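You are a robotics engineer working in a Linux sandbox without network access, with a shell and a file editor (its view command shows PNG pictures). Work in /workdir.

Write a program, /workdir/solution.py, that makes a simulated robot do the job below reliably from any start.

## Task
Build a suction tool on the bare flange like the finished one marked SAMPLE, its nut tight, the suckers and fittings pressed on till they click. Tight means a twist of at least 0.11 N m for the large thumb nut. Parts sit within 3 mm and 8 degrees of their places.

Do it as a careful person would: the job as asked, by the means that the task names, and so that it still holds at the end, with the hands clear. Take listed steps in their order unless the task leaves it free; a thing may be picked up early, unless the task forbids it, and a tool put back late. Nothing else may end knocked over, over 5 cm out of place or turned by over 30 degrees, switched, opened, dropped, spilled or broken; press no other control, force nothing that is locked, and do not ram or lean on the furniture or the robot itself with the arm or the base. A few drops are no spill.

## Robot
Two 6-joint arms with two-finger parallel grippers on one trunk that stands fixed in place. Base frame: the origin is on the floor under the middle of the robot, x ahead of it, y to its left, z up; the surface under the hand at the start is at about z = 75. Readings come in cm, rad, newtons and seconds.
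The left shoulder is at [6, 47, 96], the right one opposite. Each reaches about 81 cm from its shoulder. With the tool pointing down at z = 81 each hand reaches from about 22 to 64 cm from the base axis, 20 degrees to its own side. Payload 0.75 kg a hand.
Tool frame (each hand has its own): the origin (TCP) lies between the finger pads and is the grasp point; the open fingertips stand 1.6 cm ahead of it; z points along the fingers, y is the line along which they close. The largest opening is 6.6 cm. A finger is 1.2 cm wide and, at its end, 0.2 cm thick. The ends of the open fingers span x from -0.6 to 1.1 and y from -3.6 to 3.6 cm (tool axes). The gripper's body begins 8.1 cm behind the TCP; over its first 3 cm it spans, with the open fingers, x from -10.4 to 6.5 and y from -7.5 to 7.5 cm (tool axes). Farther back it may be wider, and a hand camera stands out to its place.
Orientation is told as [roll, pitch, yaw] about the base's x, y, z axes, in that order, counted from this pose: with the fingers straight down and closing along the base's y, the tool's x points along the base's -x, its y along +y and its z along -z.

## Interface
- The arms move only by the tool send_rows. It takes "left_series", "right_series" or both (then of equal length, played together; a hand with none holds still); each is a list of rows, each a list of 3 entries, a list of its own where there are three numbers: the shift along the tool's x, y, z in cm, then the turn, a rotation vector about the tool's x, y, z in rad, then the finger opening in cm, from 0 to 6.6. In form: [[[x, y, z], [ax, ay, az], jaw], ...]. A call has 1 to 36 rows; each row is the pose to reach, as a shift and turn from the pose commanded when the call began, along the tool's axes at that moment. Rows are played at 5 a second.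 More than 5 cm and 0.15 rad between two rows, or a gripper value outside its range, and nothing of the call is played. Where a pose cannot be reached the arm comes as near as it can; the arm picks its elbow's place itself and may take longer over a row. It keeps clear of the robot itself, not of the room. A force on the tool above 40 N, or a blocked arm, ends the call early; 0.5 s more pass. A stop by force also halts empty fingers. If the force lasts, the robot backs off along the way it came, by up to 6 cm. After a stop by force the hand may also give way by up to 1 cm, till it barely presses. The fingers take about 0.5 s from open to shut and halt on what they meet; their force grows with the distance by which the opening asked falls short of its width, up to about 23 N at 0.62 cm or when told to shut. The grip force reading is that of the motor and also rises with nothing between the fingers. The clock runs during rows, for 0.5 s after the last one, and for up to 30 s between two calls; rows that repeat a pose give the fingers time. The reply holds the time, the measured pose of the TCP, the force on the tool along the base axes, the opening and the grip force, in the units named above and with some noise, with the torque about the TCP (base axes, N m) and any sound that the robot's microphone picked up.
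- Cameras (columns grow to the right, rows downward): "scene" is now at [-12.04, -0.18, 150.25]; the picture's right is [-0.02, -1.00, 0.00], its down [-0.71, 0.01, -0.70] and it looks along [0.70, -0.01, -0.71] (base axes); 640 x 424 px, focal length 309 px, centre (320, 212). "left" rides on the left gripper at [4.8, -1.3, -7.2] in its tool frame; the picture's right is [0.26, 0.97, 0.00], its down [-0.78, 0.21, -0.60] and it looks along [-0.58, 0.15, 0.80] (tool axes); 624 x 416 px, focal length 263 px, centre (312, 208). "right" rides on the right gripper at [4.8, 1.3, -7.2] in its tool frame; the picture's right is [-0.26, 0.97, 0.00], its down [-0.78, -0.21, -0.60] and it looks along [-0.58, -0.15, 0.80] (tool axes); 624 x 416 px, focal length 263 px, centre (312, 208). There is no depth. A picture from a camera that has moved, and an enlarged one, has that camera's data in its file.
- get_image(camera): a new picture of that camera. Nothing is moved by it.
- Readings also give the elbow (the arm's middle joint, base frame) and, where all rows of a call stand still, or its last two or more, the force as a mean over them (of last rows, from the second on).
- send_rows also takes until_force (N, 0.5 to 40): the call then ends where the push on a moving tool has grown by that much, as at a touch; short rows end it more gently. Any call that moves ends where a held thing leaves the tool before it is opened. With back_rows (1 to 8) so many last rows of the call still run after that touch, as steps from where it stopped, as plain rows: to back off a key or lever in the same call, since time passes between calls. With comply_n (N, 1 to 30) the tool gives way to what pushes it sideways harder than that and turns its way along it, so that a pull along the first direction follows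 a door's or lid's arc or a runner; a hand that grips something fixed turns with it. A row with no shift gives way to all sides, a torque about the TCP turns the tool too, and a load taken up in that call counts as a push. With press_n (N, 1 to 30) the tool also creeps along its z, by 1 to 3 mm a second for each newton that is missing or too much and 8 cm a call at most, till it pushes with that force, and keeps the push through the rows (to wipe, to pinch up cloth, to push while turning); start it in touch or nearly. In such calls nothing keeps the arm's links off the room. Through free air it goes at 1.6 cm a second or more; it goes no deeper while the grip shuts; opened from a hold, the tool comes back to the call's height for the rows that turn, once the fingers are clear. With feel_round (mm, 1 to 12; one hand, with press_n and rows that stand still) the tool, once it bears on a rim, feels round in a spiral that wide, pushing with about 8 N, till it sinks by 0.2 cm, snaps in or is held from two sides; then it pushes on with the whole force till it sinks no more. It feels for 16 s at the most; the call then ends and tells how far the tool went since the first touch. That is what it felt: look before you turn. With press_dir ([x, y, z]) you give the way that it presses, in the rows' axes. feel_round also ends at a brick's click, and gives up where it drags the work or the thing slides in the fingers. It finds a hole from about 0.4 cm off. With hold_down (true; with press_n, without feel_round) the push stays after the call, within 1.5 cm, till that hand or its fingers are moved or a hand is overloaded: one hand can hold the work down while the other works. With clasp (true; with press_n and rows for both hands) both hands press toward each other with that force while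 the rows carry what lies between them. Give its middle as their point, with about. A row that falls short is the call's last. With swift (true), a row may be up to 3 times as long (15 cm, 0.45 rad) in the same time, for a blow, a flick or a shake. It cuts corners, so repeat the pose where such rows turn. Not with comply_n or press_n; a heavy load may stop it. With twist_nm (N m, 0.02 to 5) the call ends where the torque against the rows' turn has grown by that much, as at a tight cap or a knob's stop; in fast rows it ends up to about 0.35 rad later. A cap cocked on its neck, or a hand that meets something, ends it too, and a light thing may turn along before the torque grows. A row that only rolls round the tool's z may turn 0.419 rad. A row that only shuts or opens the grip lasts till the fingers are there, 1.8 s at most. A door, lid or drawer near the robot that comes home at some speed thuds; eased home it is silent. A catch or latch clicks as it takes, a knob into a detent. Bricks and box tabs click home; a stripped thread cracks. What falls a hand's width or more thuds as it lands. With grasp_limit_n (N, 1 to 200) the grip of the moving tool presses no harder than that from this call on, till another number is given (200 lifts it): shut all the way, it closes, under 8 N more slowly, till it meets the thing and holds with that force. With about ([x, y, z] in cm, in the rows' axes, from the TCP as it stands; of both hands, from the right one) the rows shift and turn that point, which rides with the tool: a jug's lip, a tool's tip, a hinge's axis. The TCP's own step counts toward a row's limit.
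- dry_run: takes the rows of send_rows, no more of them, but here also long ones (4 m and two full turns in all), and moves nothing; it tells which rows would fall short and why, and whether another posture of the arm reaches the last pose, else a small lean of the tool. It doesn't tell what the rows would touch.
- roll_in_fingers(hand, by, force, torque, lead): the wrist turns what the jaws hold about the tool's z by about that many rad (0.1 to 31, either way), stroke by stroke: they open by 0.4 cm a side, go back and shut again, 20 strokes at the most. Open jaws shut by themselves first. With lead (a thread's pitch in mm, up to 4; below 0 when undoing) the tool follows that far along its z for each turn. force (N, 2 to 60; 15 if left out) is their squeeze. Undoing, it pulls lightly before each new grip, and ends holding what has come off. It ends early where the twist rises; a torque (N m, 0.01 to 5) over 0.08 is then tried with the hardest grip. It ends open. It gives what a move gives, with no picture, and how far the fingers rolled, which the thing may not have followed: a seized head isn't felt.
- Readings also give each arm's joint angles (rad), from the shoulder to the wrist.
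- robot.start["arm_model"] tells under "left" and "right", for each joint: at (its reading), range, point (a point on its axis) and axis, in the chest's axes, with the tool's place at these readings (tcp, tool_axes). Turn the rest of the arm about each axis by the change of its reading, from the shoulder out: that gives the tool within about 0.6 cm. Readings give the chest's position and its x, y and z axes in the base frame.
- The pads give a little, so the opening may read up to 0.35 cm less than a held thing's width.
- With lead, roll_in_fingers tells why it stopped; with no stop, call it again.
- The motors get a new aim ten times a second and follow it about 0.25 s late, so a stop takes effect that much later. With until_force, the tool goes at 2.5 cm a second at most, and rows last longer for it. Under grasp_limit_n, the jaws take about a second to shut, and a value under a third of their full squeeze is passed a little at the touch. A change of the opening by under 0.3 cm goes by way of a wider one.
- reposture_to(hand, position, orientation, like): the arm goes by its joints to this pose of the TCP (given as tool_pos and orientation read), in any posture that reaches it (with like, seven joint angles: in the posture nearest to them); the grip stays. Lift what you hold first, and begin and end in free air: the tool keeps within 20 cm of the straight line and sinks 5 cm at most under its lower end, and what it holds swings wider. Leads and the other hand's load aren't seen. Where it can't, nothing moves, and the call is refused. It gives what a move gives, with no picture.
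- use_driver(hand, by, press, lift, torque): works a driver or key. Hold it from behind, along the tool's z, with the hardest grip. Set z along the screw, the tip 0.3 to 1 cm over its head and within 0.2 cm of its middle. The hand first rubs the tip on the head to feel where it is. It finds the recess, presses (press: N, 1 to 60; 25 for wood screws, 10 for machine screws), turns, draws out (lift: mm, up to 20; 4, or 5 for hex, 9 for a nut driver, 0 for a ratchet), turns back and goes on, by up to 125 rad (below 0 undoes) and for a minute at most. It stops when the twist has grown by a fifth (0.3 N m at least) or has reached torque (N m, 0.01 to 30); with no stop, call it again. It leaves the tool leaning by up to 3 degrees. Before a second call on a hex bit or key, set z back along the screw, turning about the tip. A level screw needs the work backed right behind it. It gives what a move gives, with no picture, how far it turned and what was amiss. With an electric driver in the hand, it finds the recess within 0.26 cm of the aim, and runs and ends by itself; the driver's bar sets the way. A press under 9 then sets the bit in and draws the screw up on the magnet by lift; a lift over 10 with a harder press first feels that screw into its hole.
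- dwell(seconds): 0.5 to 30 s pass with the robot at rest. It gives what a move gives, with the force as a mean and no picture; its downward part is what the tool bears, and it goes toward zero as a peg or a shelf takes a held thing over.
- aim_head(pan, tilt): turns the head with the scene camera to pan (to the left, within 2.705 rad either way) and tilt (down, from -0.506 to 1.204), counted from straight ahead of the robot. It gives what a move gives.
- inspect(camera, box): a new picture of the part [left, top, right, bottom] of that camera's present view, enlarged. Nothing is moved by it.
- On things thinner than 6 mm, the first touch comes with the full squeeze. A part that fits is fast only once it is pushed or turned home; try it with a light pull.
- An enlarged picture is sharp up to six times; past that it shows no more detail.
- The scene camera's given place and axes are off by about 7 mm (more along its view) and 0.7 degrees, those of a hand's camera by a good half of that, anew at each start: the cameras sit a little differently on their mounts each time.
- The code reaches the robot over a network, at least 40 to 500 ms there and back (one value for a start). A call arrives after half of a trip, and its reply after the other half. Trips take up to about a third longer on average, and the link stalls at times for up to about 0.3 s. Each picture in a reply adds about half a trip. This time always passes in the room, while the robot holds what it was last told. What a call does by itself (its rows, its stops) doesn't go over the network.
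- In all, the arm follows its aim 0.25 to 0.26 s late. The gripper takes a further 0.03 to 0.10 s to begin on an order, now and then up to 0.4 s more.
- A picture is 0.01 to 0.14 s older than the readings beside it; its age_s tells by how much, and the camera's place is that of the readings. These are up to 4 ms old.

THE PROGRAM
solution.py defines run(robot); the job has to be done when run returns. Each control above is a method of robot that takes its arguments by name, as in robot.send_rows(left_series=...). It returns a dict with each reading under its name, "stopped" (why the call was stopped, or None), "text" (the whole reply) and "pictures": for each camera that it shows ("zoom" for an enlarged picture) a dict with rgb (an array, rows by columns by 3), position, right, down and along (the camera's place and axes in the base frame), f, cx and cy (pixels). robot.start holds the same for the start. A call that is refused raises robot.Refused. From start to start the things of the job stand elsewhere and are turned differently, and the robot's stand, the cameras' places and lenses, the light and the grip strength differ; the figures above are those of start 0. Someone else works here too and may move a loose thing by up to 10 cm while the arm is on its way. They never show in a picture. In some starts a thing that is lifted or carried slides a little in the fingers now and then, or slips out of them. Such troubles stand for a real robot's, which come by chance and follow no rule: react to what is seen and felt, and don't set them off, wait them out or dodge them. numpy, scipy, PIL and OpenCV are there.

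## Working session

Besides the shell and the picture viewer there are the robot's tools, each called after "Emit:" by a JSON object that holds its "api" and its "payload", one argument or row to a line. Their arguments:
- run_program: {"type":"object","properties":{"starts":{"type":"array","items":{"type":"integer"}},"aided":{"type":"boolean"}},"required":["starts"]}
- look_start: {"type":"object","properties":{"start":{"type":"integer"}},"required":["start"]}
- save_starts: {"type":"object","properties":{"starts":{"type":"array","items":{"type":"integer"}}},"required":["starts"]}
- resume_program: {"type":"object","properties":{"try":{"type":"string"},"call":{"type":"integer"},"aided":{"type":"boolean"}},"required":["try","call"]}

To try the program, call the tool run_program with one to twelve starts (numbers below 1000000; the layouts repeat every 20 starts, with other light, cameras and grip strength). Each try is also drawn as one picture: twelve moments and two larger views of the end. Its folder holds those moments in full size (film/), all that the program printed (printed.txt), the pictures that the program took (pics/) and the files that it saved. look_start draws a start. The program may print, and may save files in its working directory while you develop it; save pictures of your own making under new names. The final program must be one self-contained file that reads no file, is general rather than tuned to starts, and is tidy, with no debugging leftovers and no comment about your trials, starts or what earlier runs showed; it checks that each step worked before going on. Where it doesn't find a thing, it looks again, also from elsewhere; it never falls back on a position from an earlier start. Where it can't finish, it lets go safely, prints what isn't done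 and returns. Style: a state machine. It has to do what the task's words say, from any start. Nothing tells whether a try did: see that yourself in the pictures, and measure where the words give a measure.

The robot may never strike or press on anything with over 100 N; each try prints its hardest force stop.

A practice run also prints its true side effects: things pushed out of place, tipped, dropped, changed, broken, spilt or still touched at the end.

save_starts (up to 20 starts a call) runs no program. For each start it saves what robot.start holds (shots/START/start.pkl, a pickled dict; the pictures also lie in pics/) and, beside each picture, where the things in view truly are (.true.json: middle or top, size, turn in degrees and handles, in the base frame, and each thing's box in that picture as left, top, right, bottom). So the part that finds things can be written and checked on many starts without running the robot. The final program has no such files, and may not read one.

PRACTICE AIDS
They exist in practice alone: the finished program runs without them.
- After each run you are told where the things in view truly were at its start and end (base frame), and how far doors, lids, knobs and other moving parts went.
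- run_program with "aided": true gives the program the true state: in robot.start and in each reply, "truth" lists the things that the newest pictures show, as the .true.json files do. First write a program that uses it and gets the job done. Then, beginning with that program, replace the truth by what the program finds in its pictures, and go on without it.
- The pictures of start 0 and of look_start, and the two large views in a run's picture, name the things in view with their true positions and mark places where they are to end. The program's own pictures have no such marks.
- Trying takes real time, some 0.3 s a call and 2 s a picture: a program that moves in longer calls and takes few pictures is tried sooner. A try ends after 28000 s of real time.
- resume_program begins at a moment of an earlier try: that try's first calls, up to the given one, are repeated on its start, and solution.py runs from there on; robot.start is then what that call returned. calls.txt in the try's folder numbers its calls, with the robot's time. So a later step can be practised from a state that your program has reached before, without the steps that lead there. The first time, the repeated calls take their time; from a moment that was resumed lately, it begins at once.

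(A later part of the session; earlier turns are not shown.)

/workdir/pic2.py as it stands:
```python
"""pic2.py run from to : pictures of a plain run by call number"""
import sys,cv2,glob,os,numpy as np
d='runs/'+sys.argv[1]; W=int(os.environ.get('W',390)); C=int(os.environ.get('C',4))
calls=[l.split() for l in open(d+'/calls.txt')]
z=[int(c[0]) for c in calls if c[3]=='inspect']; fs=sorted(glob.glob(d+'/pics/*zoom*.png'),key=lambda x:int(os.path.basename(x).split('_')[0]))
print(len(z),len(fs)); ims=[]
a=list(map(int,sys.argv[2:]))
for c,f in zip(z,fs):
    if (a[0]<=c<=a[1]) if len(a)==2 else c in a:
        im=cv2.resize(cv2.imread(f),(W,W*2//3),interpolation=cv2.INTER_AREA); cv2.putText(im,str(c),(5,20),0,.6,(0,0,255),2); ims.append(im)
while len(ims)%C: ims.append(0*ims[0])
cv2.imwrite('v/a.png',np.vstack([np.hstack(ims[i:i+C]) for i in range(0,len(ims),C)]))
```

View /workdir/runs/039_start109/film.png

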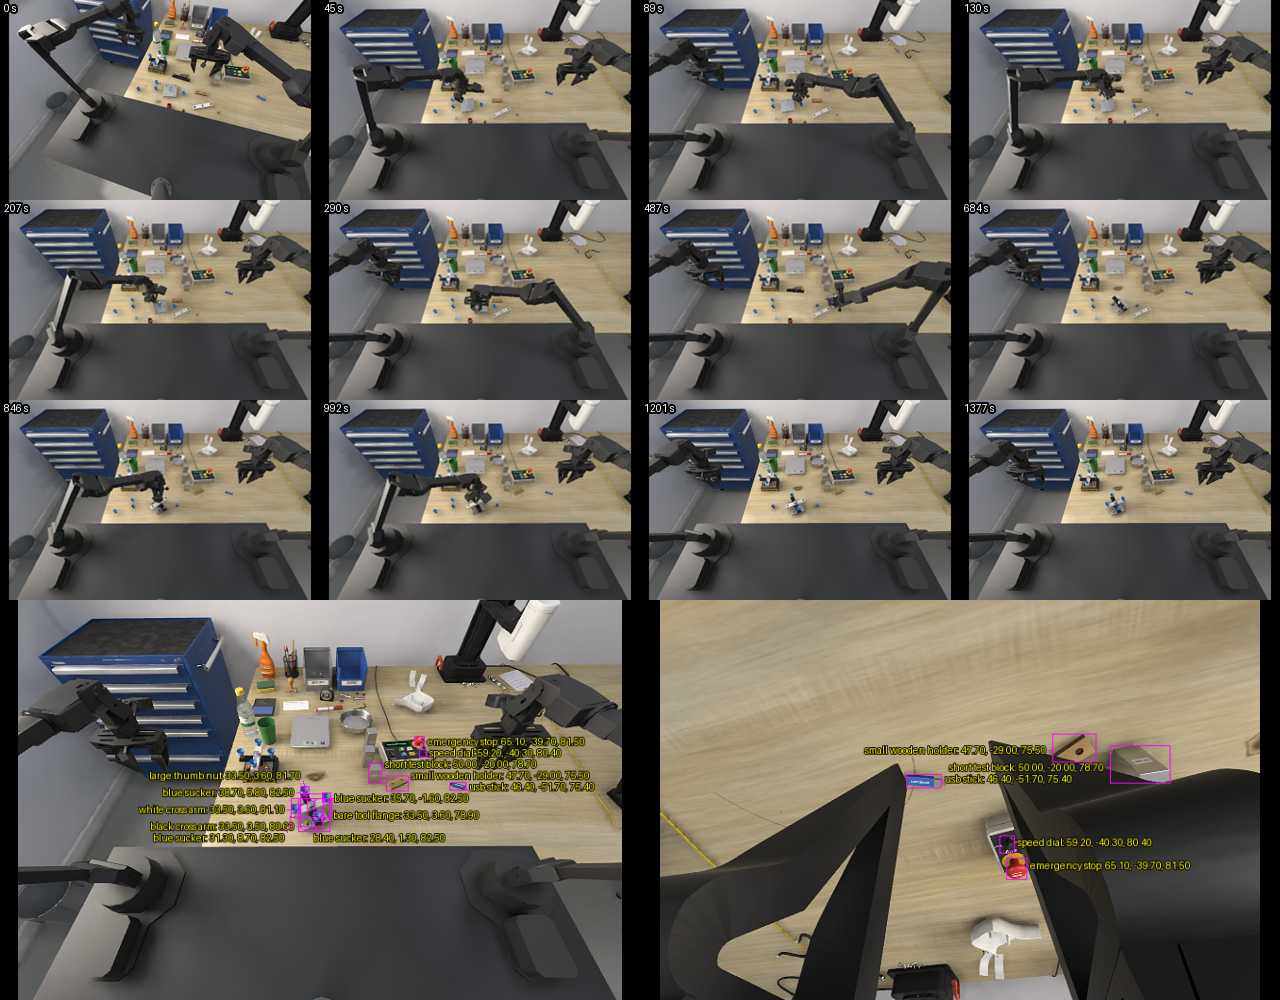

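```bash
cd /workdir && cat src/d_survey.py
```

```text
# ---------------------------------------------------------------- finding things on the bench

NEAR, FAR, SIDE = 12.0, 76.0, 52.0  # the part of the bench that is searched and mapped
FARTHEST = 65.0                     # how far ahead a thing can lie and still be taken
CELL = 0.2


def disc(radius):
    return cv2.getStructuringElement(cv2.MORPH_ELLIPSE, (2 * round(radius) + 1,) * 2)


def top_view(pictures, cell):
    """Pictures taken from one place, joined as if the camera looked straight down at the bench."""
    eye, size = pictures[0].eye, (round(2 * SIDE / cell), round((FAR - NEAR) / cell))
    total = np.zeros((size[1], size[0], 4), np.float32)
    view = Picture({"rgb": total[..., :3], "f": (eye[2] - BENCH) / cell, "cx": (SIDE - eye[1]) / cell,
                    "cy": (FAR - eye[0]) / cell}, pose(eye, [[0, -1, 0], [-1, 0, 0], [0, 0, -1]]),
                   pictures[0].blockers + [(ROBOT_DECK, pose())])
    for picture in pictures:
        weight = np.outer(np.hanning(picture.size[1]), np.hanning(picture.size[0]))[..., None]
        back = picture.lens @ picture.frame[:3, :3].T @ view.frame[:3, :3] @ np.linalg.inv(view.lens)
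        total += cv2.warpPerspective(np.float32(np.dstack([picture.rgb * weight, weight])), back, size,
                                     flags=cv2.INTER_LINEAR | cv2.WARP_INVERSE_MAP)
    view.rgb = np.uint8(total[..., :3] / np.maximum(total[..., 3:], 1e-9) + 0.4)
    return view


class Survey:
    """One look over the bench. Colours suggest where a thing may be, its edges decide."""

    def __init__(self, pictures):
        self.view, self.map = top_view(pictures, 0.08), top_view(pictures, CELL)
        self.known = cv2.dilate(np.uint8(self.map.rgb.max(2) == 0), disc(2))
        for shape, frame in self.view.blockers:
            self.known |= self.silhouette(shape, frame, 0.3)
        self.cells = self.map.at_height(np.stack(np.meshgrid(*map(np.arange, self.map.size)), -1), BENCH)
        self.in_reach = self.cells[..., 0] < FARTHEST
        small = cv2.resize(self.view.rgb, tuple(self.map.size), interpolation=cv2.INTER_AREA)
        tones = cv2.transform(np.log(cv2.GaussianBlur(np.float32(small), (0, 0), 0.5) + 6),
                              np.float32([[1 / 3, 1 / 3, 1 / 3], [1, -1, 0], [0, 1, -1]]))
        wood = np.median(tones[tones[..., 0] > np.percentile(tones[..., 0], 98) - 0.5], 0)
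        for _ in range(2):
            like = np.float32((abs(tones - wood) < [0.7, 0.07, 0.1]).all(2))[..., None]
            near = cv2.blur(cv2.blur(np.dstack([(tones - wood) * like, like]), (41, 41)), (41, 41))
            wood = wood + near[..., :3] / (near[..., 3:] + 0.02)
        light, red, yellow = np.moveaxis(tones - wood, 2, 0)
        warm = red + yellow
        self.wooden = ((warm > -0.12) | (small[..., 0] > 250)) & (warm < 0.7) & (light > -1.6)
        self.bare, self.dim = self.wooden & (warm < 0.22) & (light > -1.1), light < -0.3
        self.colours = {
            "blue": ramp(warm, -0.5, -0.9),
            "red": ramp(red, 0.4, 0.8) * ramp(yellow, 0.5, 0.3),
            "orange": ramp(red, 0.28, 0.4) * ramp(yellow, 0.1, 0.25) * ramp(red, 1.2, 1.0),
            "brass": ramp(yellow, 0.2, 0.42) * ramp(red, 0.45, 0.35),
            "yellow": ramp(yellow, 0.55, 0.8),
            "grey": ramp(warm, -0.07, -0.16) * ramp(warm, -0.7, -0.5) * ramp(light, -1.5, -1.1),
            "black": ramp(light, -0.9, -1.4),
            "any": np.float32(~self.bare),
        }

    def silhouette(self, shape, frame, margin=0.0):
        mask = np.zeros_like(self.known)
        for corners in shape.solids:
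            pixels = np.rint(self.map.project(apply(frame, corners)).clip(-9999, 9999))
            cv2.fillConvexPoly(mask, cv2.convexHull(np.int32(pixels)), 1)
        return cv2.dilate(mask, disc(margin / CELL))

    def note(self, shape, frame):
        """Takes a known thing out of the further search."""
        self.known |= self.silhouette(shape, frame, 0.4)
        self.view.blockers.append((shape, frame))

    @cached_property
    def edge_field(self):
        """The edges on the map, as vectors with twice the angle that they face."""
        angle, strength = self.view.gradient
        field = np.dstack([np.cos(2 * angle), np.sin(2 * angle)]) * ramp(strength, 0.1, 0.3)[..., None]
        return cv2.resize(field, tuple(self.map.size), interpolation=cv2.INTER_AREA) * (1 - self.known)[..., None]

    def outlined(self, out):
        """How well the edges round each place follow an outline, given by the distances from it."""
        rim, angle = abs(out - 0.05) < 0.17, 2 * np.arctan2(*np.gradient(out))
        return sum(cv2.filter2D(self.edge_field[..., index], -1, np.float32(part * rim / rim.sum()))
                   for index, part in enumerate((np.cos(angle), np.sin(angle))))

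    def patches(self, colour, face, count, least, skip=()):
        """The places and yaws where a face of this size stands out by its colour or, given none, by its outline."""
        reach = int((np.hypot(*face[:2]) + 1.5) / CELL)
        x, y = np.mgrid[reach:-reach - 1:-1, reach:-reach - 1:-1] * CELL
        yaws = [0.0] if face[0] == face[1] else np.linspace(0, np.pi, 24 if colour else 48, endpoint=False)
        scores = []
        for yaw in yaws:
            out = np.maximum(abs(x * np.cos(yaw) + y * np.sin(yaw)) - face[0],
                             abs(y * np.cos(yaw) - x * np.sin(yaw)) - face[1])
            inside, ring = (np.float32(mask / mask.sum()) for mask in (out < 0.01, (out > 0.5) & (out < 1.2)))
            if colour:
                score = cv2.filter2D(self.colours[colour] * (1 - self.known), -1, inside - ring)
            else:
                score = self.outlined(out if len(yaws) > 1 else np.hypot(x, y) - face[0])
            scores.append(score * ramp(cv2.filter2D(np.float32(self.bare), -1, ring), 0.15, 0.7))
        best = np.max(scores, 0) * self.in_reach
        for place in skip:
            cv2.circle(best, np.int32(self.map.project(place)), int(1.5 / CELL), 0, -1)
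        for _ in range(count):
            _, score, _, pixel = cv2.minMaxLoc(best)
            if score < least:
                return
            yield self.map.at_height(pixel, BENCH + face[2]), yaws[np.argmax([s[pixel[::-1]] for s in scores])]
            cv2.circle(best, pixel, int(1.6 * face[0] / CELL), 0, -1)

    def match(self, shape, frames, shift, turn):
        spread = [shift, shift, 0.02, 0.002, 0.002, turn]
        return max((fit([self.view], shape, frame, spread, starts=2) for frame in frames), key=lambda f: f.share)

    def find_sample(self):
        for label, yaw in self.patches("yellow", (5.5, 1.2, SAMPLE_LABEL[2]), 4, 0.04):
            frame = on_bench(label, yaw - np.pi) @ pose(SAMPLE_LABEL * [-1, -1, 0])
            found = self.match(SAMPLE, [frame], 0.6, 0.08)
            if found.share > 0.3 and found.matched > 150:
                self.note(SAMPLE, found.frame)
                return found.frame
        return None

    def find_flange(self, kind, shape, last):
        """The flange, which with the parts on it has this shape, and may have stayed at its last pose."""
        def guesses():
            if last is not None:
                yield [levelled(last)]
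            for colour, ways in (("grey", 4), (None, 4), ("any", 20)):
                for place, yaw in self.patches(colour, kind.face, 4, 0.15):
                    yield [on_bench(place, yaw + way * 2 * np.pi / ways) for way in range(ways)]

        for frames in guesses():
            found = self.match(shape, frames, 0.8, 0.12)
            found = self.match(shape, [found.frame, found.frame @ pose(axes=rot(np.pi * UP))], 0.1, 0.02)
            if found.share > 0.4:
                self.note(shape, found.frame)
                return Thing(kind, shape, found.frame)
        return None

    def find_parts(self, kind, wanted, skip):
        """Up to so many loose parts of a kind, standing or lying, away from the places to skip."""
        finds = []
        cues = list(zip(kind.colours.split(), (kind.face[2], kind.middle[2]))) + [(None, kind.face[2])] * kind.pale
        for colour, height in cues:
            for place, yaw in self.patches(colour, kind.face, wanted + 3, 0.2, skip):
                if sum(score > 0.55 and not thing.doubtful for score, thing in finds) < wanted:
                    score, thing = self.part_at(kind, place, yaw, height)
                    others = [other.middle for _, other in finds] + skip
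                    if score > 0.4 and all(norm(thing.middle - other) > 1.2 for other in others):
                        finds.append((score, thing))
        things = [thing for _, thing in sorted(finds, key=lambda find: -find[0])[:wanted]]
        for thing in things:
            self.note(kind.shape, thing.frame)
        return things

    def part_at(self, kind, place, yaw, height):
        """How likely, and in which pose, a part shows the point at this height of its axis at this place."""
        options = []
        for frames, turn in kind.ways_to_rest(place, yaw):
            marks = [apply(frame, height * UP) for frame in frames]
            frames = [shifted(frame, self.map.at_height(self.map.project(place), mark[2]) - mark)
                      for frame, mark in zip(frames, marks)]
            found = self.match(kind.shape, frames, 0.3, turn)
            fallen = tilt(found.frame) > 0.5
            score = self.likeness(kind, found) - 0.05 * fallen
            options.append((score, Thing(kind, kind.shape, found.frame, fallen or score < 0.5)))
            if score > 0.65:
                break
        return max(options, key=lambda option: option[0])

    def likeness(self, kind, found):
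        """The share of matching edges, less where the colour is missing or no bare bench lies around."""
        inside = self.silhouette(kind.shape, found.frame)
        ring = cv2.dilate(inside, disc(6)) > (cv2.dilate(inside, disc(2)) | self.known)
        if not inside.any() or not ring.any():
            return 0.0
        shade = (sum(self.colours[colour] for colour in kind.colours.split()) * (1 - self.known))[inside > 0].mean()
        return found.share * ramp(self.bare[ring].mean(), 0.1, 0.35) * max(ramp(shade, 0.02, 0.1), 0.85 * kind.pale)

    def clutter(self):
        """How high unknown things may stand on each cell of the map; cells off the bench count as taken."""
        def filled(mask, gap):
            closed = cv2.morphologyEx(np.uint8(mask) & (1 - self.known), cv2.MORPH_CLOSE, disc(gap))
            return cv2.morphologyEx(closed & (1 - self.known), cv2.MORPH_OPEN, disc(3))

        outlines = cv2.findContours(filled(self.bare, 0), cv2.RETR_EXTERNAL, cv2.CHAIN_APPROX_SIMPLE)[0]
        bench = cv2.fillConvexPoly(0 * self.known, cv2.convexHull(max(outlines, key=cv2.contourArea)), 1)
        sharp = cv2.resize(cv2.dilate(self.view.gradient[1], disc(1)), tuple(self.map.size)) > 0.13
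        tops, sides = filled(~self.wooden, 1) & bench, filled(~self.bare | self.dim | sharp, 9) & bench
        column, heights = sides.copy(), 1.2 * np.float32(filled(~self.bare, 3) & bench)
        heights[(heights == 0) & (cv2.erode(bench, disc(1.6 / CELL)) == 0)] = 0.2
        for height in range(2, 14):
            pixels = np.float32(self.map.project(self.cells + height * UP))
            column &= cv2.remap(sides, pixels, None, cv2.INTER_NEAREST)
            heights[column & cv2.remap(tops, pixels, None, cv2.INTER_NEAREST) > 0] = height
        heights[self.cells[..., 0] < ROBOT_DECK.corners[:, 0].max()] = 11
        return heights
```

```bash
cd /workdir && awk '$2>200 && $2<500' runs/039_start109/calls.txt | awk '{printf "%s:%s:%s ", $1,$2,substr($4,1,4)}' ; echo; python3 pic2.py 039_start109 95 135; cat src/f_planning.py | head -150
```

```text
97:200.6:insp 98:202.8:send 99:203.4:insp 100:204.4:insp 101:206.6:send 102:207.2:insp 103:208.0:insp 104:210.3:send 105:210.8:insp 106:211.7:insp 107:214.1:send 108:215.9:send 109:216.4:insp 110:217.3:insp 111:219.3:send 112:219.8:insp 113:220.8:insp 114:222.4:send 115:224.4:send 116:226.4:send 117:231.8:send 118:235.8:send 119:236.3:insp 120:239.2:send 121:239.7:insp 122:241.8:send 123:243.5:send 124:246.0:send 125:247.8:send 126:248.3:insp 127:252.8:send 128:253.2:insp 129:254.1:insp 130:256.2:send 131:256.8:insp 132:257.6:insp 133:259.4:send 134:261.4:send 135:262.9:send 136:263.4:insp 137:264.2:insp 138:266.6:send 139:267.1:insp 140:268.2:insp 141:270.4:send 142:270.9:insp 143:271.8:insp 144:274.1:send 145:274.6:insp 146:275.4:insp 147:277.7:send 148:278.2:insp 149:279.0:insp 150:281.2:send 151:281.7:insp 152:282.5:insp 153:284.8:send 154:287.9:send 155:289.6:send 156:291.2:send 157:292.6:send 158:294.0:send 159:297.8:send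 160:299.6:send 161:300.2:insp 162:301.0:insp 163:303.0:send 164:304.8:send 165:305.4:insp 166:306.3:insp 167:308.4:send 168:309.0:insp 169:309.9:insp 170:312.6:send 171:317.3:send 172:318.8:aim_ 173:319.3:get_ 174:320.1:insp 175:320.8:insp 176:321.5:insp 177:322.3:insp 178:323.0:insp 179:323.7:insp 180:351.3:send 181:355.9:send 182:356.4:get_ 183:374.6:send 184:375.3:get_ 185:389.9:send 186:390.5:get_ 187:414.3:send 188:414.9:get_ 189:434.7:send 190:438.4:send 191:439.0:get_ 192:444.9:send 193:445.5:insp 194:446.3:insp 195:448.6:send 196:449.1:insp 197:450.1:insp 198:451.8:send 199:453.3:send 200:455.7:send 201:457.2:send 202:461.7:send 203:463.1:send 204:467.6:send 205:469.0:send 206:469.5:insp 207:470.4:insp 208:472.4:send 209:473.0:insp 210:473.9:insp 211:475.7:send 212:477.1:send 213:478.5:send 214:480.8:send 215:482.2:send 216:482.8:insp 217:483.6:insp 218:485.5:send 219:487.3:send 220:487.8:insp 221:488.8:insp 222:490.5:send 223:492.1:send 224:493.6:send 225:495.6:send 226:497.2:send 227:499.8:send 
241 241
# ---------------------------------------------------------------- planning

class Relief:
    """How high things stand over each cell of the bench, grown sideways by several margins."""

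    MARGINS = (0.0, 0.2, 0.4, 0.8, 1.6)

    def __init__(self, bodies=(), heights=None):
        if heights is None:
            heights = np.zeros((round((FAR - NEAR) / CELL), round(2 * SIDE / CELL)), np.float32)
        solids = [apply(frame, corners) for shape, frame in bodies for corners in shape.solids]
        for corners in sorted(solids, key=lambda corners: corners[:, 2].max()):
            cv2.fillConvexPoly(heights, cv2.convexHull(self.cells(corners)), corners[:, 2].max() - BENCH)
        self.heights = heights
        self.layers = np.dstack([cv2.dilate(heights, disc(margin / CELL)) for margin in self.MARGINS])
        self.layers[self.layers == 0] = -np.inf

    @staticmethod
    def cells(points):
        return np.int32(([SIDE, FAR] - points[..., 1::-1]) / CELL)

    def overlap(self, points):
        """For each set of points and each margin, how far the points would have to rise to be clear."""
        cells = self.cells(points).clip(0, np.array(self.layers.shape[1::-1]) - 1)
        return (self.layers[cells[..., 1], cells[..., 0]] - np.float32(points[..., 2:] - BENCH)).max(-2)

    def crowding(self, points, costs, steep=0.0):
        """For each set of points, the cost of the narrowest margin that it breaks; more beside something steep."""
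        overlap = self.overlap(points)
        return np.where(overlap > -0.5 * np.array(self.MARGINS), costs * (1 + steep * (overlap > 1)), 0).max(-1)


class Bench:
    """What is known about the things on the bench, and how far the tool is built."""

    SEARCH_ORDER = (BLACK_ARM, WHITE_ARM, COLLAR, SUCKER, HOSE_FITTING, SILENCER, NUT)
    ROBOT = (ROBOT_DECK, pose([0.8, 0, 0.8]))  # with the distance that the arms keep from it

    def __init__(self):
        self.flange, self.sample, self.loose = None, None, []
        self.done, self.tight = [], False
        self.clutter = Relief()
        self.flange_was = None  # its pose before the last survey
        self.mirages = []       # parts that a closer look or a try to pick them did not bear out

    @property
    def next_steps(self):
        left = [step for step in STEPS if step not in self.done]
        return [step for step in left if step.kind is left[0].kind]

    @property
    def missing(self):
        """The kind of thing that is needed next but hasn't been found."""
        if self.flange is None:
            return FLANGE
        return next((step.kind for step in self.next_steps if not self.parts(step.kind)), None)

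    def parts(self, kind):
        return [thing for thing in self.loose if thing.kind is kind]

    def bodies(self, without=None):
        things = [thing for thing in (self.flange, *self.loose) if thing not in (None, without)]
        return [(thing.shape, thing.frame) for thing in things] + [(SAMPLE, self.sample)] * (self.sample is not None)

    def relief(self, without=None):
        return Relief(self.bodies(without) + [self.ROBOT])

    def take_stock(self, survey):
        """Looks in the survey for whatever isn't known yet."""
        for body in self.bodies():
            survey.note(*body)
        if self.sample is None:
            self.sample = survey.find_sample()
        if self.flange is None:
            self.flange = survey.find_flange(self.flange_kind, assembly(self.done, self.tight), self.flange_was)
        for kind in self.SEARCH_ORDER:
            missing = sum(step.kind is kind and step not in self.done for step in STEPS) - len(self.parts(kind))
            if missing > 0:
                self.loose += survey.find_parts(kind, missing, [one.middle for one in self.mirages if one.kind is kind])

    def gap_to_plate(self, point):
        """How far a point lies beside the flange's plate, seen from above; less than zero over it."""
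        return (abs(apply(inv(self.flange.frame), point)[:2]) - PLATE[0]).max()

    def rests_near(self, kind, place, yaw):
        """Poses in which a part may rest at a place, flat or propped on something, each with its spread."""
        gap = self.gap_to_plate(place)
        for frames, turn in kind.ways_to_rest(place, yaw):
            for frame in frames:
                yield shifted(frame, PLATE_TOP * (gap < 0) * UP), np.array([0.7, 0.7, 0.1, 0.004, 0.004, turn])
                if abs(gap) < 2 or not kind.round:
                    yield shifted(frame, UP), np.array([0.7, 0.7, 0.6, 0.15, 0.15, max(turn, 0.12)])

    def search_flange(self, picture):
        """Looks for the missing part on the flange's plate and close around it."""
        kind, fits = self.missing, []
        picture.blockers.append((self.flange.shape, self.flange.frame))
        for place in apply(self.flange.frame, grid(*PLATE[0] + 1, 2.6)):
            for yaw in [0] if kind.round else np.arange(8) * np.pi / 8:
                fits += [fit([picture], kind.shape, frame, spread, pose(apply(frame, kind.middle)), 1)
                         for frame, spread in self.rests_near(kind, place, yaw) if kind.round or tilt(frame) < 0.5]
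        for found in sorted(fits, key=lambda one: -one.matched * one.share):
            thing = Thing(kind, kind.shape, found.frame, True)
            if found.share > 0.5 and all(norm(thing.middle - other.middle) > 1.2 for other in self.mirages):
                self.loose.append(thing)
                return

    def best_rest(self, thing, pictures):
        """The pose of a part that matches two pictures best, after the share of its edges that match."""
        rests = [(thing.frame, np.array([0.5, 0.5, 0.06, 0.004, 0.004, 0.06])),
                 *self.rests_near(thing.kind, thing.middle, bearing(thing.frame[:3, 0]))]
        options = []
        for frame, spread in rests:
            first = fit(pictures[:1], thing.shape, frame, spread)
            second = fit(pictures[1:], thing.shape, first.frame, np.maximum(spread / 3, [0, 0, 0.06, 0, 0, 0]))
            share = (first.matched + second.matched) / max(first.seen + second.seen, 60)
            if not thing.kind.round:
                pins = np.r_[pictures[0].shows_pins(thing.shape, first.frame),
                             pictures[1].shows_pins(thing.shape, second.frame)]
                share *= pins.sum() / max(len(pins), 20)
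            options.append((share - 0.5 * spread[3], second.frame))
        return max(options, key=lambda option: option[0])

    @property
    def flange_kind(self):
        return FLANGE_WITH_NUT if self.tight else FLANGE

    def rebuild(self):
        self.flange.kind, self.flange.shape = self.flange_kind, assembly(self.done, self.tight)

    def free_spots(self, thing, work_place, count):
        """Poses with room for the thing and the fingers, far apart and as near to both arms as can be."""
        room = grid(*thing.shape.corners[:, :2].max(0) + ([1.6, 1.6] if thing.kind.round else [0.8, 1.8]), 1.5)
        spots = grid(13, 24, 1.0) + [39, 0, BENCH]
        relief = Relief(self.bodies(thing) + [(assembly(STEPS), work_place), self.ROBOT])
        for yaw in [0] if thing.kind.round else np.arange(8) * np.pi / 8:
            points = spots[:, None] + room @ rot(-yaw * UP)
            costs = (relief.crowding(points, (np.inf, 4, 3, 2, 1)) + self.clutter.crowding(points, (30, 4, 3, 2, 1))
                     + 0.4 * norm(spots[:, :2] - [33, 0]))
            for _ in range(count):
                if np.isfinite(costs.min()):
                    spot = spots[costs.argmin()]
                    costs[norm(spots - spot) < 6] = np.inf
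                    yield on_bench(spot, yaw)

    def work_place(self, hands, hemmed):
        """Where to build: upright under both hands, and away from parts that the flange now hems in.

        Gives the flange's pose there (None to leave it where it is) and the parts that are in the way.
        """
```

View /workdir/v/a.png

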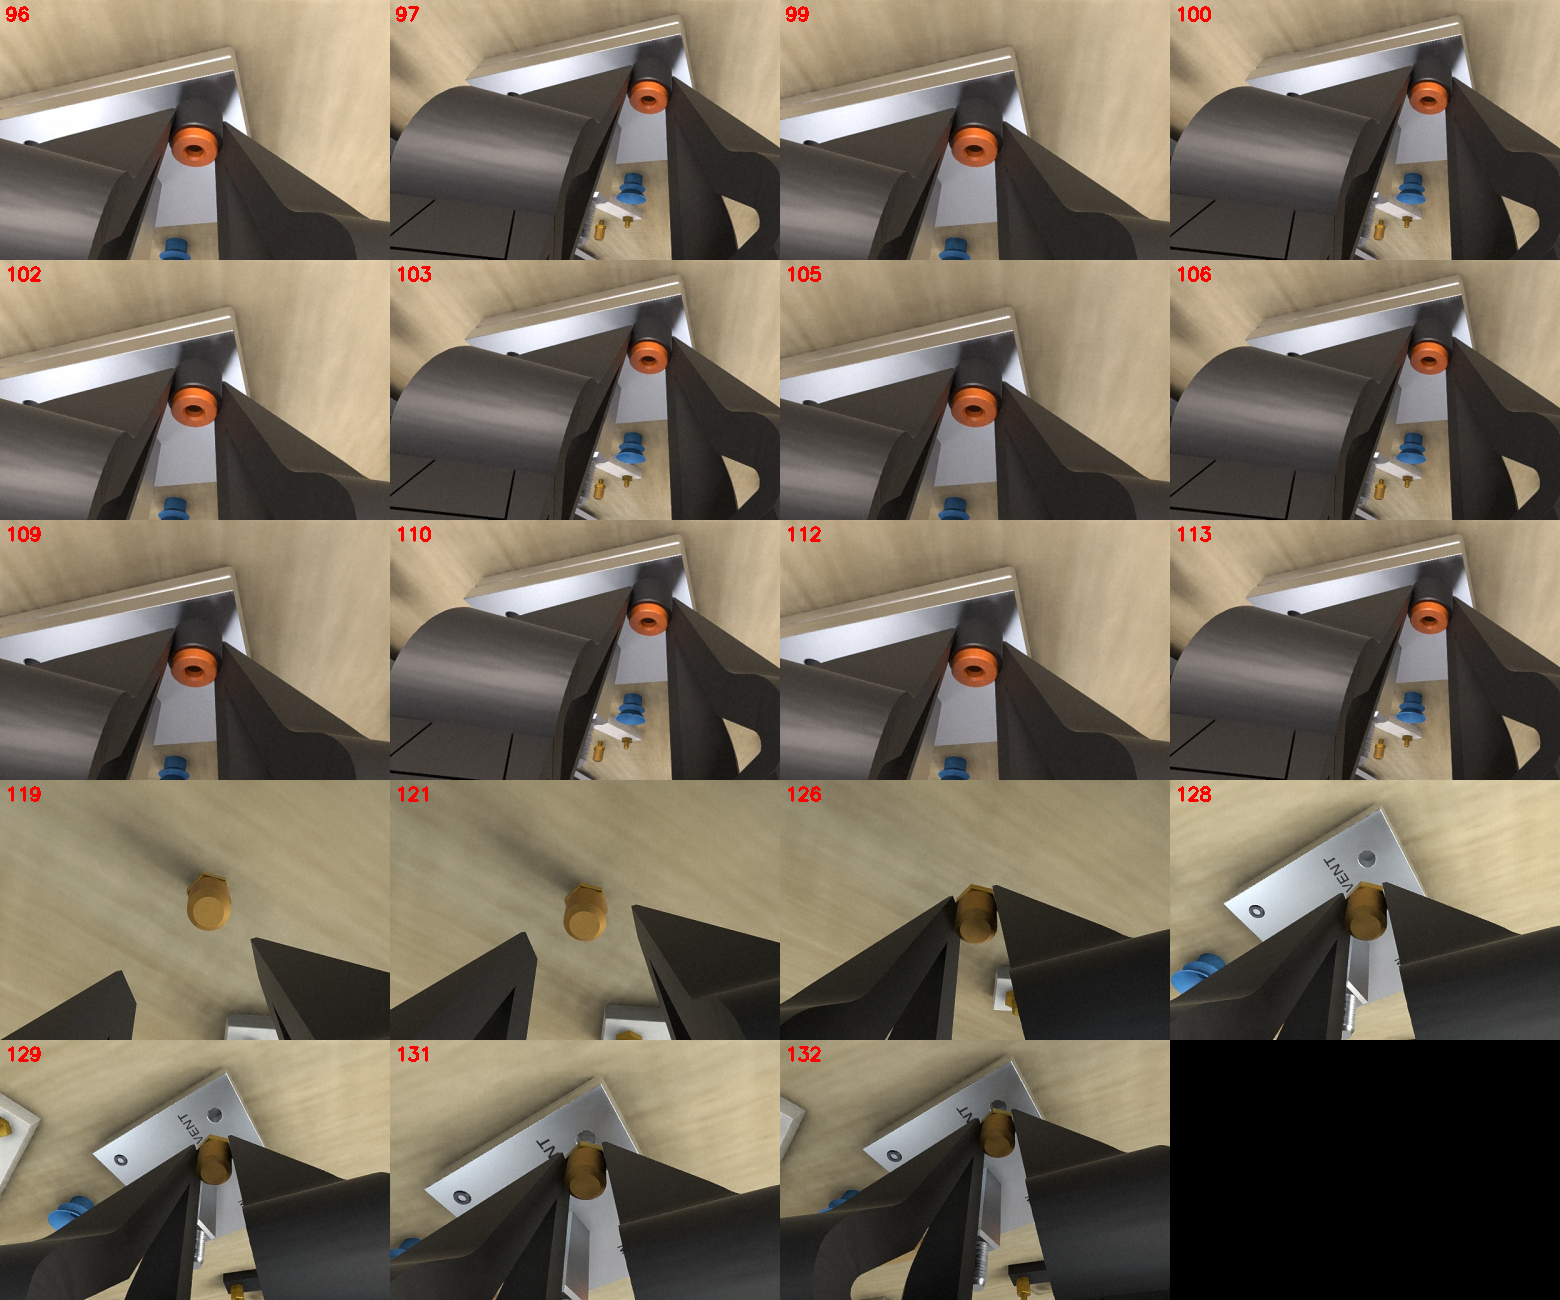

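```bash
cd /workdir; W=312 C=5 python3 pic2.py 039_start109 136 179
```

```text
241 241
```

View /workdir/v/a.png

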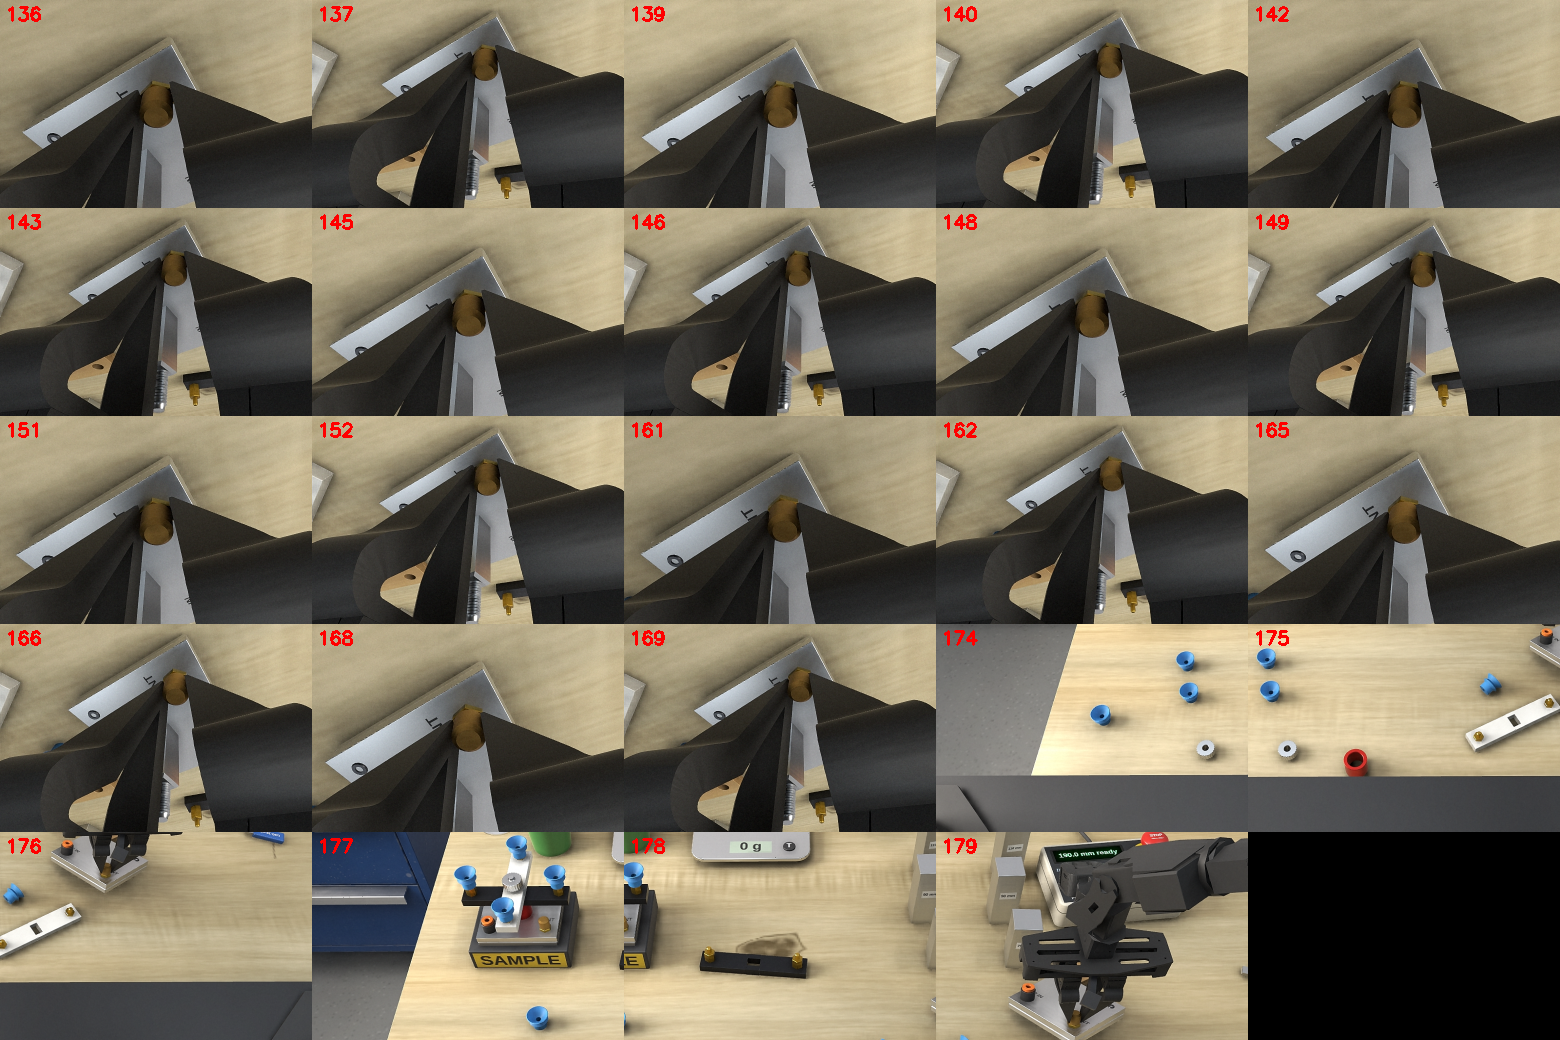

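```bash
cd /workdir && cat src/e_hand.py
```

```text
# ---------------------------------------------------------------- the arms

OPEN = 6.6
PICK_SPARE, RELEASE_SPARE = 1.8, 1.1  # how much wider than a part the fingers open


class Setback(Exception):
    """Something did not go as planned."""


def zoom_box(whole, points, margin):
    """The part of a camera's whole view, in its proportions, that holds these points."""
    pixels = whole.project(points)
    scale = whole.focal / norm(points - whole.eye).mean()
    low, high = (pixels.min(0) - margin * scale).clip(0, whole.size), (pixels.max(0) + margin * scale).clip(0, whole.size)
    half = whole.size / 2 * np.clip(((high - low) / whole.size).max(), max(1 / 6, scale / 45), 0.98)
    middle = np.clip((low + high) / 2, half, whole.size - half)
    return np.rint(np.r_[middle - half, middle + half]).astype(int).tolist()


class Hand:
    """One arm: its true pose from the readings, and moves that allow for its soft joints."""

    FRICTION = np.array([3.7, 13, 0, 7.5, 0.8, 1.6, 4.9]) / 1000         # how far a moving joint trails
    GIVE = 1 / np.array([43, 200, np.inf, 227, 35, 37, 10]) / 100        # rad per N cm
    WRIST = 20.0                                                         # from the wrist's centre to the TCP
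    SETTLE = 0.1                                                         # how far it sinks on after a move down
    ROLL = 2.8                                                           # how far the tool rolls either way
    LENGTH, REACH = 60.6, 59.2                                           # shoulder to wrist: straight, and as used

    def __init__(self, robot, side):
        start = robot.start
        self.robot, self.side = robot, side
        self.model = start["arm_model"][side]
        self.tool = rigid(pose(self.model["tcp"], np.array(self.model["tool_axes"]).T))
        self.chest = pose(start["chest position"], np.array(start["chest axes"]).T)
        self.calibrated = False
        self.zero = np.zeros(7)    # what the joints' readings lack
        self.origin = np.zeros(3)  # the shift from the arm's own frame to that of the head camera
        self.sense = np.zeros(7)   # the way that each joint moved last
        self.bias = np.zeros(7)    # how far each joint trails beyond what is known
        self.load = 0.0
        self.width = 0.0           # of what the fingers took last
        self.jaw = OPEN
        self.clicked = False       # whether the part in hand has clicked home, and not popped out since
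        self.read(start)
        self.given_mount = inv(self.reading) @ Picture.given_frame(start["pictures"][side])
        self.mount = self.given_mount
        self.restart_command()

    # kinematics

    def forward(self, joints):
        """The tool pose and the Jacobian at these joint angles."""
        frame, axes, points = self.chest, [], []
        for axis, point, turn in zip(unit(np.array(self.model["axis"])), self.model["point"],
                                     joints - self.model["at"]):
            axes.append(frame[:3, :3] @ axis)
            points.append(apply(frame, point))
            turned = rot(axis * turn)
            frame = frame @ pose(point - turned @ point, turned)
        frame = frame @ self.tool
        return frame, np.hstack([np.cross(axes, frame[:3, 3] - points), axes]).T

    def solve(self, goal, near=None):
        """The joint angles for a tool pose, with the wrist bent the usual way."""
        joints = np.array(self.joints if near is None else near)
        joints[6] += spin(inv(self.forward(joints)[0]) @ goal)
        weights = np.array([1, 1, 1, 20, 20, 20])
        for _ in range(40):
            frame, jacobian = self.forward(joints)
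            miss = weights * np.r_[goal[:3, 3] - frame[:3, 3], rotvec(goal[:3, :3] @ frame[:3, :3].T)]
            if norm(miss) < 1e-3:
                break
            jacobian = weights[:, None] * jacobian
            change = np.linalg.solve(jacobian.T @ jacobian + 0.3 * np.eye(7), jacobian.T @ miss)
            joints += change * min(1, 0.4 / abs(change).max())
            joints[3] = max(joints[3], 0.25)
        if joints[5] < 0:
            joints[4:] = joints[4] + np.pi, -joints[5], joints[6] + np.pi
        return np.r_[joints[:4], wrap(joints[4:])]

    def correction(self, joints, zero):
        """Takes a pose as it is read to the true one, given the joints' zero errors."""
        return self.forward(joints + zero)[0] @ inv(self.forward(joints)[0])

    def shift_origin(self, by):
        self.origin = self.origin + by
        self.chest, self.reading, self.command = (shifted(f, by) for f in (self.chest, self.reading, self.command))

    @property
    def frame(self):
        return self.correction(self.joints, self.zero) @ self.reading

    @property
    def shoulder(self):
        return apply(self.chest, self.model["point"][1])

    @property
    def home(self):
        """Where the hand waits, out of the other's way and of the head camera's view."""
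        return pose([30, 42 * np.sign(self.shoulder[1]), 104], tool_axes(0))

    @property
    def rolled(self):
        return self.joints[6] * np.sign(self.tool[:3, 2] @ self.model["axis"][6])

    def toward(self, point):
        return bearing(point - self.shoulder)

    def strain(self, tools):
        """How awkward these tool poses are for the arm; infinite where it cannot take them."""
        fingers, closing = tools[..., :3, 2], tools[..., :3, 1]
        out = tools[..., :3, 3] - self.WRIST * fingers - self.shoulder
        stretch, out = norm(out), unit(out)
        bend = np.arccos(np.clip(stretch / self.LENGTH, 0, 1))
        forearm = out * np.cos(bend)[..., None] - unit(UP - out * out[..., 2:]) * np.sin(bend)[..., None]
        hinge = unit(np.cross(forearm, fingers))
        swing, flex, roll, lean = (np.arccos((one * other).sum(-1).clip(-1, 1)) for one, other in (
            (unit(np.cross(UP, out)), hinge), (forearm, fingers), (hinge, closing), (-UP, fingers)))
        possible = ((stretch < self.REACH - 0.4) & (np.arcsin(out[..., 2]) + bend > 0.22) & (swing < 1.3)
                    & (flex > 0.35) & (flex < 2.05) & (roll < self.ROLL) & (lean < 0.9)
                    & (abs(out[..., 1]) < 3.4 * out[..., 0]))
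        return np.where(possible, 1.5 * ramp(stretch, 55, 59) ** 2 + (lean / 0.45) ** 2 + (roll / 4) ** 2, np.inf)

    def within_reach(self, goal):
        """The goal, leaning about the fingertips as far as the arm's length asks."""
        tip = apply(goal, FINGERTIP)
        for lean in np.arange(0, 0.9, 0.01):
            leaning = tool_at(tip, rot(-lean * level(self.toward(tip) + np.pi / 2)) @ goal[:3, :3])
            if norm(apply(leaning, -self.WRIST * UP) - self.shoulder) < self.REACH:
                return leaning
        raise Setback("a pose lies out of reach")

    # readings and pictures

    def read(self, reply):
        turn = Rotation.from_euler("xyz", reply[f"{self.side}_orientation"]).as_matrix()
        self.reading = pose(reply[f"{self.side}_tool_pos"] + self.origin, turn @ tool_axes(0))
        self.joints = np.array(reply[f"{self.side}_joint angles"], float)
        self.opening = reply[f"{self.side}_gripper_width"]
        self.push = reply[f"{self.side}_force"][2]
        self.twist = reply[f"{self.side}_wrist_torque"][2]
        heard = str(reply.get("heard"))
        if "snap" in heard or "pop" in heard:
            self.clicked = heard.rfind("snap") > heard.rfind("pop")

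    def look(self, points=None, margin=0.5):
        """A picture from the hand's camera, enlarged about the given points."""
        if points is None:
            reply = self.robot.get_image(camera=self.side)
        else:
            whole = Picture(self.robot.start["pictures"][self.side], self.frame @ self.mount)
            reply = self.robot.inspect(camera=self.side, box=zoom_box(whole, points, margin))
        shot = reply["pictures"][self.side if points is None else "zoom"]
        self.reading = shifted(Picture.given_frame(shot), self.origin) @ inv(self.given_mount)
        frame = self.frame
        return Picture(shot, frame @ self.mount, [(finger_shape(round(self.opening, 2)), frame)])

    # moves

    def lead(self, joints, push=0.0):
        """How far the command has to lie ahead of these joints to bear the arm's weight and to push down."""
        lever = -self.forward(joints)[1][2]
        upper, fore = lever[1] - lever[3], lever[3] - lever[5]
        sag = np.r_[0, 0.71 * upper + 0.17 * fore, 0, 0.32 * fore, 0.37 * lever[4:]] / 1000
        return self.bias - sag + self.FRICTION * self.sense + self.GIVE * lever * (push - self.load)

    def restart_command(self):
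        """Takes the commanded pose from the readings, after the robot has changed it by itself."""
        joints = self.solve(self.reading)
        self.sense, self.bias = np.zeros(7), np.zeros(7)
        self.command = self.forward(joints + self.lead(joints, self.push + self.load))[0]

    def play(self, commands, jaws=None, **options):
        """Sends commanded poses as rows. True if they were all played in full."""
        jaws = [self.jaw] * len(commands) if jaws is None else jaws
        for first in range(0, len(commands), 36):
            rows = []
            for command, jaw in zip(commands[first:first + 36], jaws[first:]):
                change = inv(self.command) @ command
                rows.append([change[:3, 3].tolist(), rotvec(change[:3, :3]).tolist(), float(np.clip(jaw, 0, OPEN))])
            reply = self.robot.send_rows(**{f"{self.side}_series": rows}, **options)
            self.command, self.jaw = command, jaw
            self.read(reply)
            if reply["stopped"] or "out of reach" in reply["text"]:
                self.restart_command()
                if reply["stopped"]:
                    raise Setback(reply["stopped"])
                return False
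        return True

    def follow(self, goals, push=None, rest=1, **options):
        """Leads the tool through true poses: in free air, or in touch and bearing down with this push."""
        joints, commands = self.solve(self.reading), [self.command]
        for goal in goals:
            before, joints = joints, self.solve(goal, joints) - self.zero
            self.sense = np.clip(self.sense + (joints - before) / 0.004, -1, 1)
            commands += between(commands[-1], self.forward(joints + self.lead(joints, push or 0))[0], 4.9, 0.148)
        if self.play(commands[1:] + commands[-1:] * rest, **options) and push is None:
            self.note_bias()

    def note_bias(self):
        joints = self.solve(self.reading)
        self.bias = self.bias + 0.3 * wrap(self.solve(self.command) - joints - self.lead(joints))

    def path(self, start, goal, stride):
        """Poses on the straight way to the goal, with the wrist turning the way that it can."""
        first, last = self.solve(start), self.solve(goal)
        turns = [self.forward(first + share * (last - first))[0][:3, :3] for share in np.linspace(0, 1, 7)]
        turn = 6 * max(norm(rotvec(one.T @ other)) for one, other in zip(turns, turns[1:]))
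        here, there = apply(start, FINGERTIP), apply(goal, FINGERTIP)
        count = int(max(norm(there - here) / stride, turn / 0.135)) + 1
        return [self.within_reach(tool_at(here + share * (there - here),
                                          self.forward(first + share * (last - first))[0][:3, :3]))
                for share in np.arange(1, count + 1) / count]

    def move(self, *corners, stride=3.0, **options):
        goals = [self.frame]
        for corner in corners:
            goals += goals[-1:] + self.path(goals[-1], self.within_reach(corner), stride)
        self.follow(goals[2:], **options)

    def untwist(self):
        """Brings the arm back to its usual posture, high above the bench, if its wrist has turned over."""
        if abs(self.joints[4]) > 2.2 or self.joints[5] < 0:
            self.rise(BENCH + 28 - self.frame[2, 3], stride=2)
            home = shifted(self.home, -self.origin)
            self.read(self.robot.reposture_to(hand=self.side, position=home[:3, 3].tolist(), orientation=[0, 0, 0],
                                              like=self.solve(self.home, self.model["at"]).tolist()))
            self.restart_command()

    def rise(self, by, stride=1.0, **options):
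        self.move(shifted(self.frame, by * UP), stride=stride, **options)

    def relax(self, push=0.0):
        """Takes the strain out of the arm where it stands, but for this push."""
        joints = self.solve(self.reading)
        self.sense = np.zeros(7)
        self.play(between(self.command, self.forward(joints + self.lead(joints, push))[0], 0.8, 0.1))

    def swung(self, point, by, turn=0.0):
        """The command that shifts a point riding with the tool sideways by the wrist, which has little friction."""
        joints = self.solve(self.command)
        frame, jacobian = self.forward(self.joints + self.zero)
        sweep = jacobian[:3, 4:] + np.cross(jacobian[3:, 4:].T, point - frame[:3, 3]).T
        change = np.linalg.solve(np.vstack([sweep[:2], jacobian[5, 4:]]), [by[0], by[1], turn])
        joints[4:] += change / max(1, abs(change).max() / 0.07)
        return self.forward(joints)[0]

    def line_up(self, point, goal, tolerance, touching=False):
        """Nudges the tool till, seen from above, it stands to this point as it would at the goal."""
        for _ in range(3):
            off = self.frame @ inv(goal)
            here, turn = apply(off, point), -spin(off)
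            if norm((point - here)[:2]) < tolerance and abs(turn) < 0.02:
                return
            if self.play([self.swung(here, 0.75 * (point - here), turn)] * 2) and not touching:
                self.note_bias()

    def wiggle(self, point, target, radius, turn):
        """Leads a point round a small circle twice while drawing it toward the target, and rocks the tool by turn."""
        pull = (2.5 * (target - point)).clip(-0.4, 0.4)
        self.play([self.swung(point, pull + radius * level(angle), turn * np.sin(1.5 * angle))
                   for angle in np.arange(16) * np.pi / 4] + [self.command])

    def roll_to(self, angle):
        """Rolls the tool about its z to this angle from the middle of the wrist's range, easing off at the end."""
        by = angle - self.rolled
        turns = np.linspace(0, by, int(abs(by) / 0.41) + 2)[1:]
        turns = np.r_[turns[:-1], by - np.array([0.3, 0.06, 0]) * turns[0]]
        self.play([self.command @ pose(axes=rot(turn * UP)) for turn in turns])

    def mean_twist(self):
        twists = []
        for _ in range(3):
            self.play([self.command])
            twists.append(self.twist)
        return np.mean(twists)

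    def wrist_friction(self):
        """The twist that is read when the empty hand rolls on."""
        twists = []
        for angle in 0.1 * np.arange(4) - self.ROLL:
            self.roll_to(angle)
            twists.append(self.mean_twist())
        return np.mean(twists[1:])

    def set_jaw(self, *openings):
        self.play([self.command] * len(openings), openings)

    @property
    def holds(self):
        return max(self.width - 0.9, 0.3) < self.opening < self.width + 0.4

    def grip(self, kind, width=None):
        self.width = width or kind.width
        self.set_jaw(*(self.width + np.array([0.8, 0.4, 0.0, -0.4])), 0, 0)
        if not self.holds:
            raise Setback(f"the fingers have missed the {kind.name}")
        self.load = kind.weight

    def let_go(self, opening, push=0.0):
        """Opens the fingers. A push keeps them from drawing a fitting out of its catch as they do."""
        self.load = 0.0
        self.relax(push)
        self.set_jaw(*np.linspace(self.opening, opening, 3), opening)


def calibrate_camera(hand):
    """Finds where the camera sits on the hand, from the fingers in its picture."""
    picture, fingers, edges = hand.look(), finger_shape(hand.opening), Shape()
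    picture.blockers, edges.points, edges.tangents = [], fingers.points, fingers.tangents
    found = fit([picture], edges, hand.frame, [0.4] * 3 + [0.003] * 3, hand.frame)
    return found.share, inv(found.frame) @ picture.frame


def calibrate_joints(hand, sightings, flange):
    """The joints' zero errors, the camera's remaining offset and the flange's pose that explain the sightings."""
    def unpack(values):
        return np.insert(values[:6], 2, 0), motion(values[6:12]), on_bench(values[12:14], values[14])

    def misses(values):
        zero, offset, frame = unpack(values)
        out = [values[:12] / ([0.017, 0.012, 0.012, 0.04, 0.04, 0.05] + [0.04] * 3 + [0.003] * 3)]
        for joints, reading, seen in sightings:
            miss = inv(frame) @ hand.correction(joints, zero) @ reading @ offset @ hand.mount @ seen
            out += [miss[:3, 3] / 0.05, rotvec(miss[:3, :3]) / 0.003]
        return np.concatenate(out)

    best = least_squares(misses, np.r_[np.zeros(12), flange[:2, 3], bearing(flange[:3, 0])])
    if abs(best.fun).max() > 6:
        raise Setback("the views of the flange disagree")
    return unpack(best.x)
```

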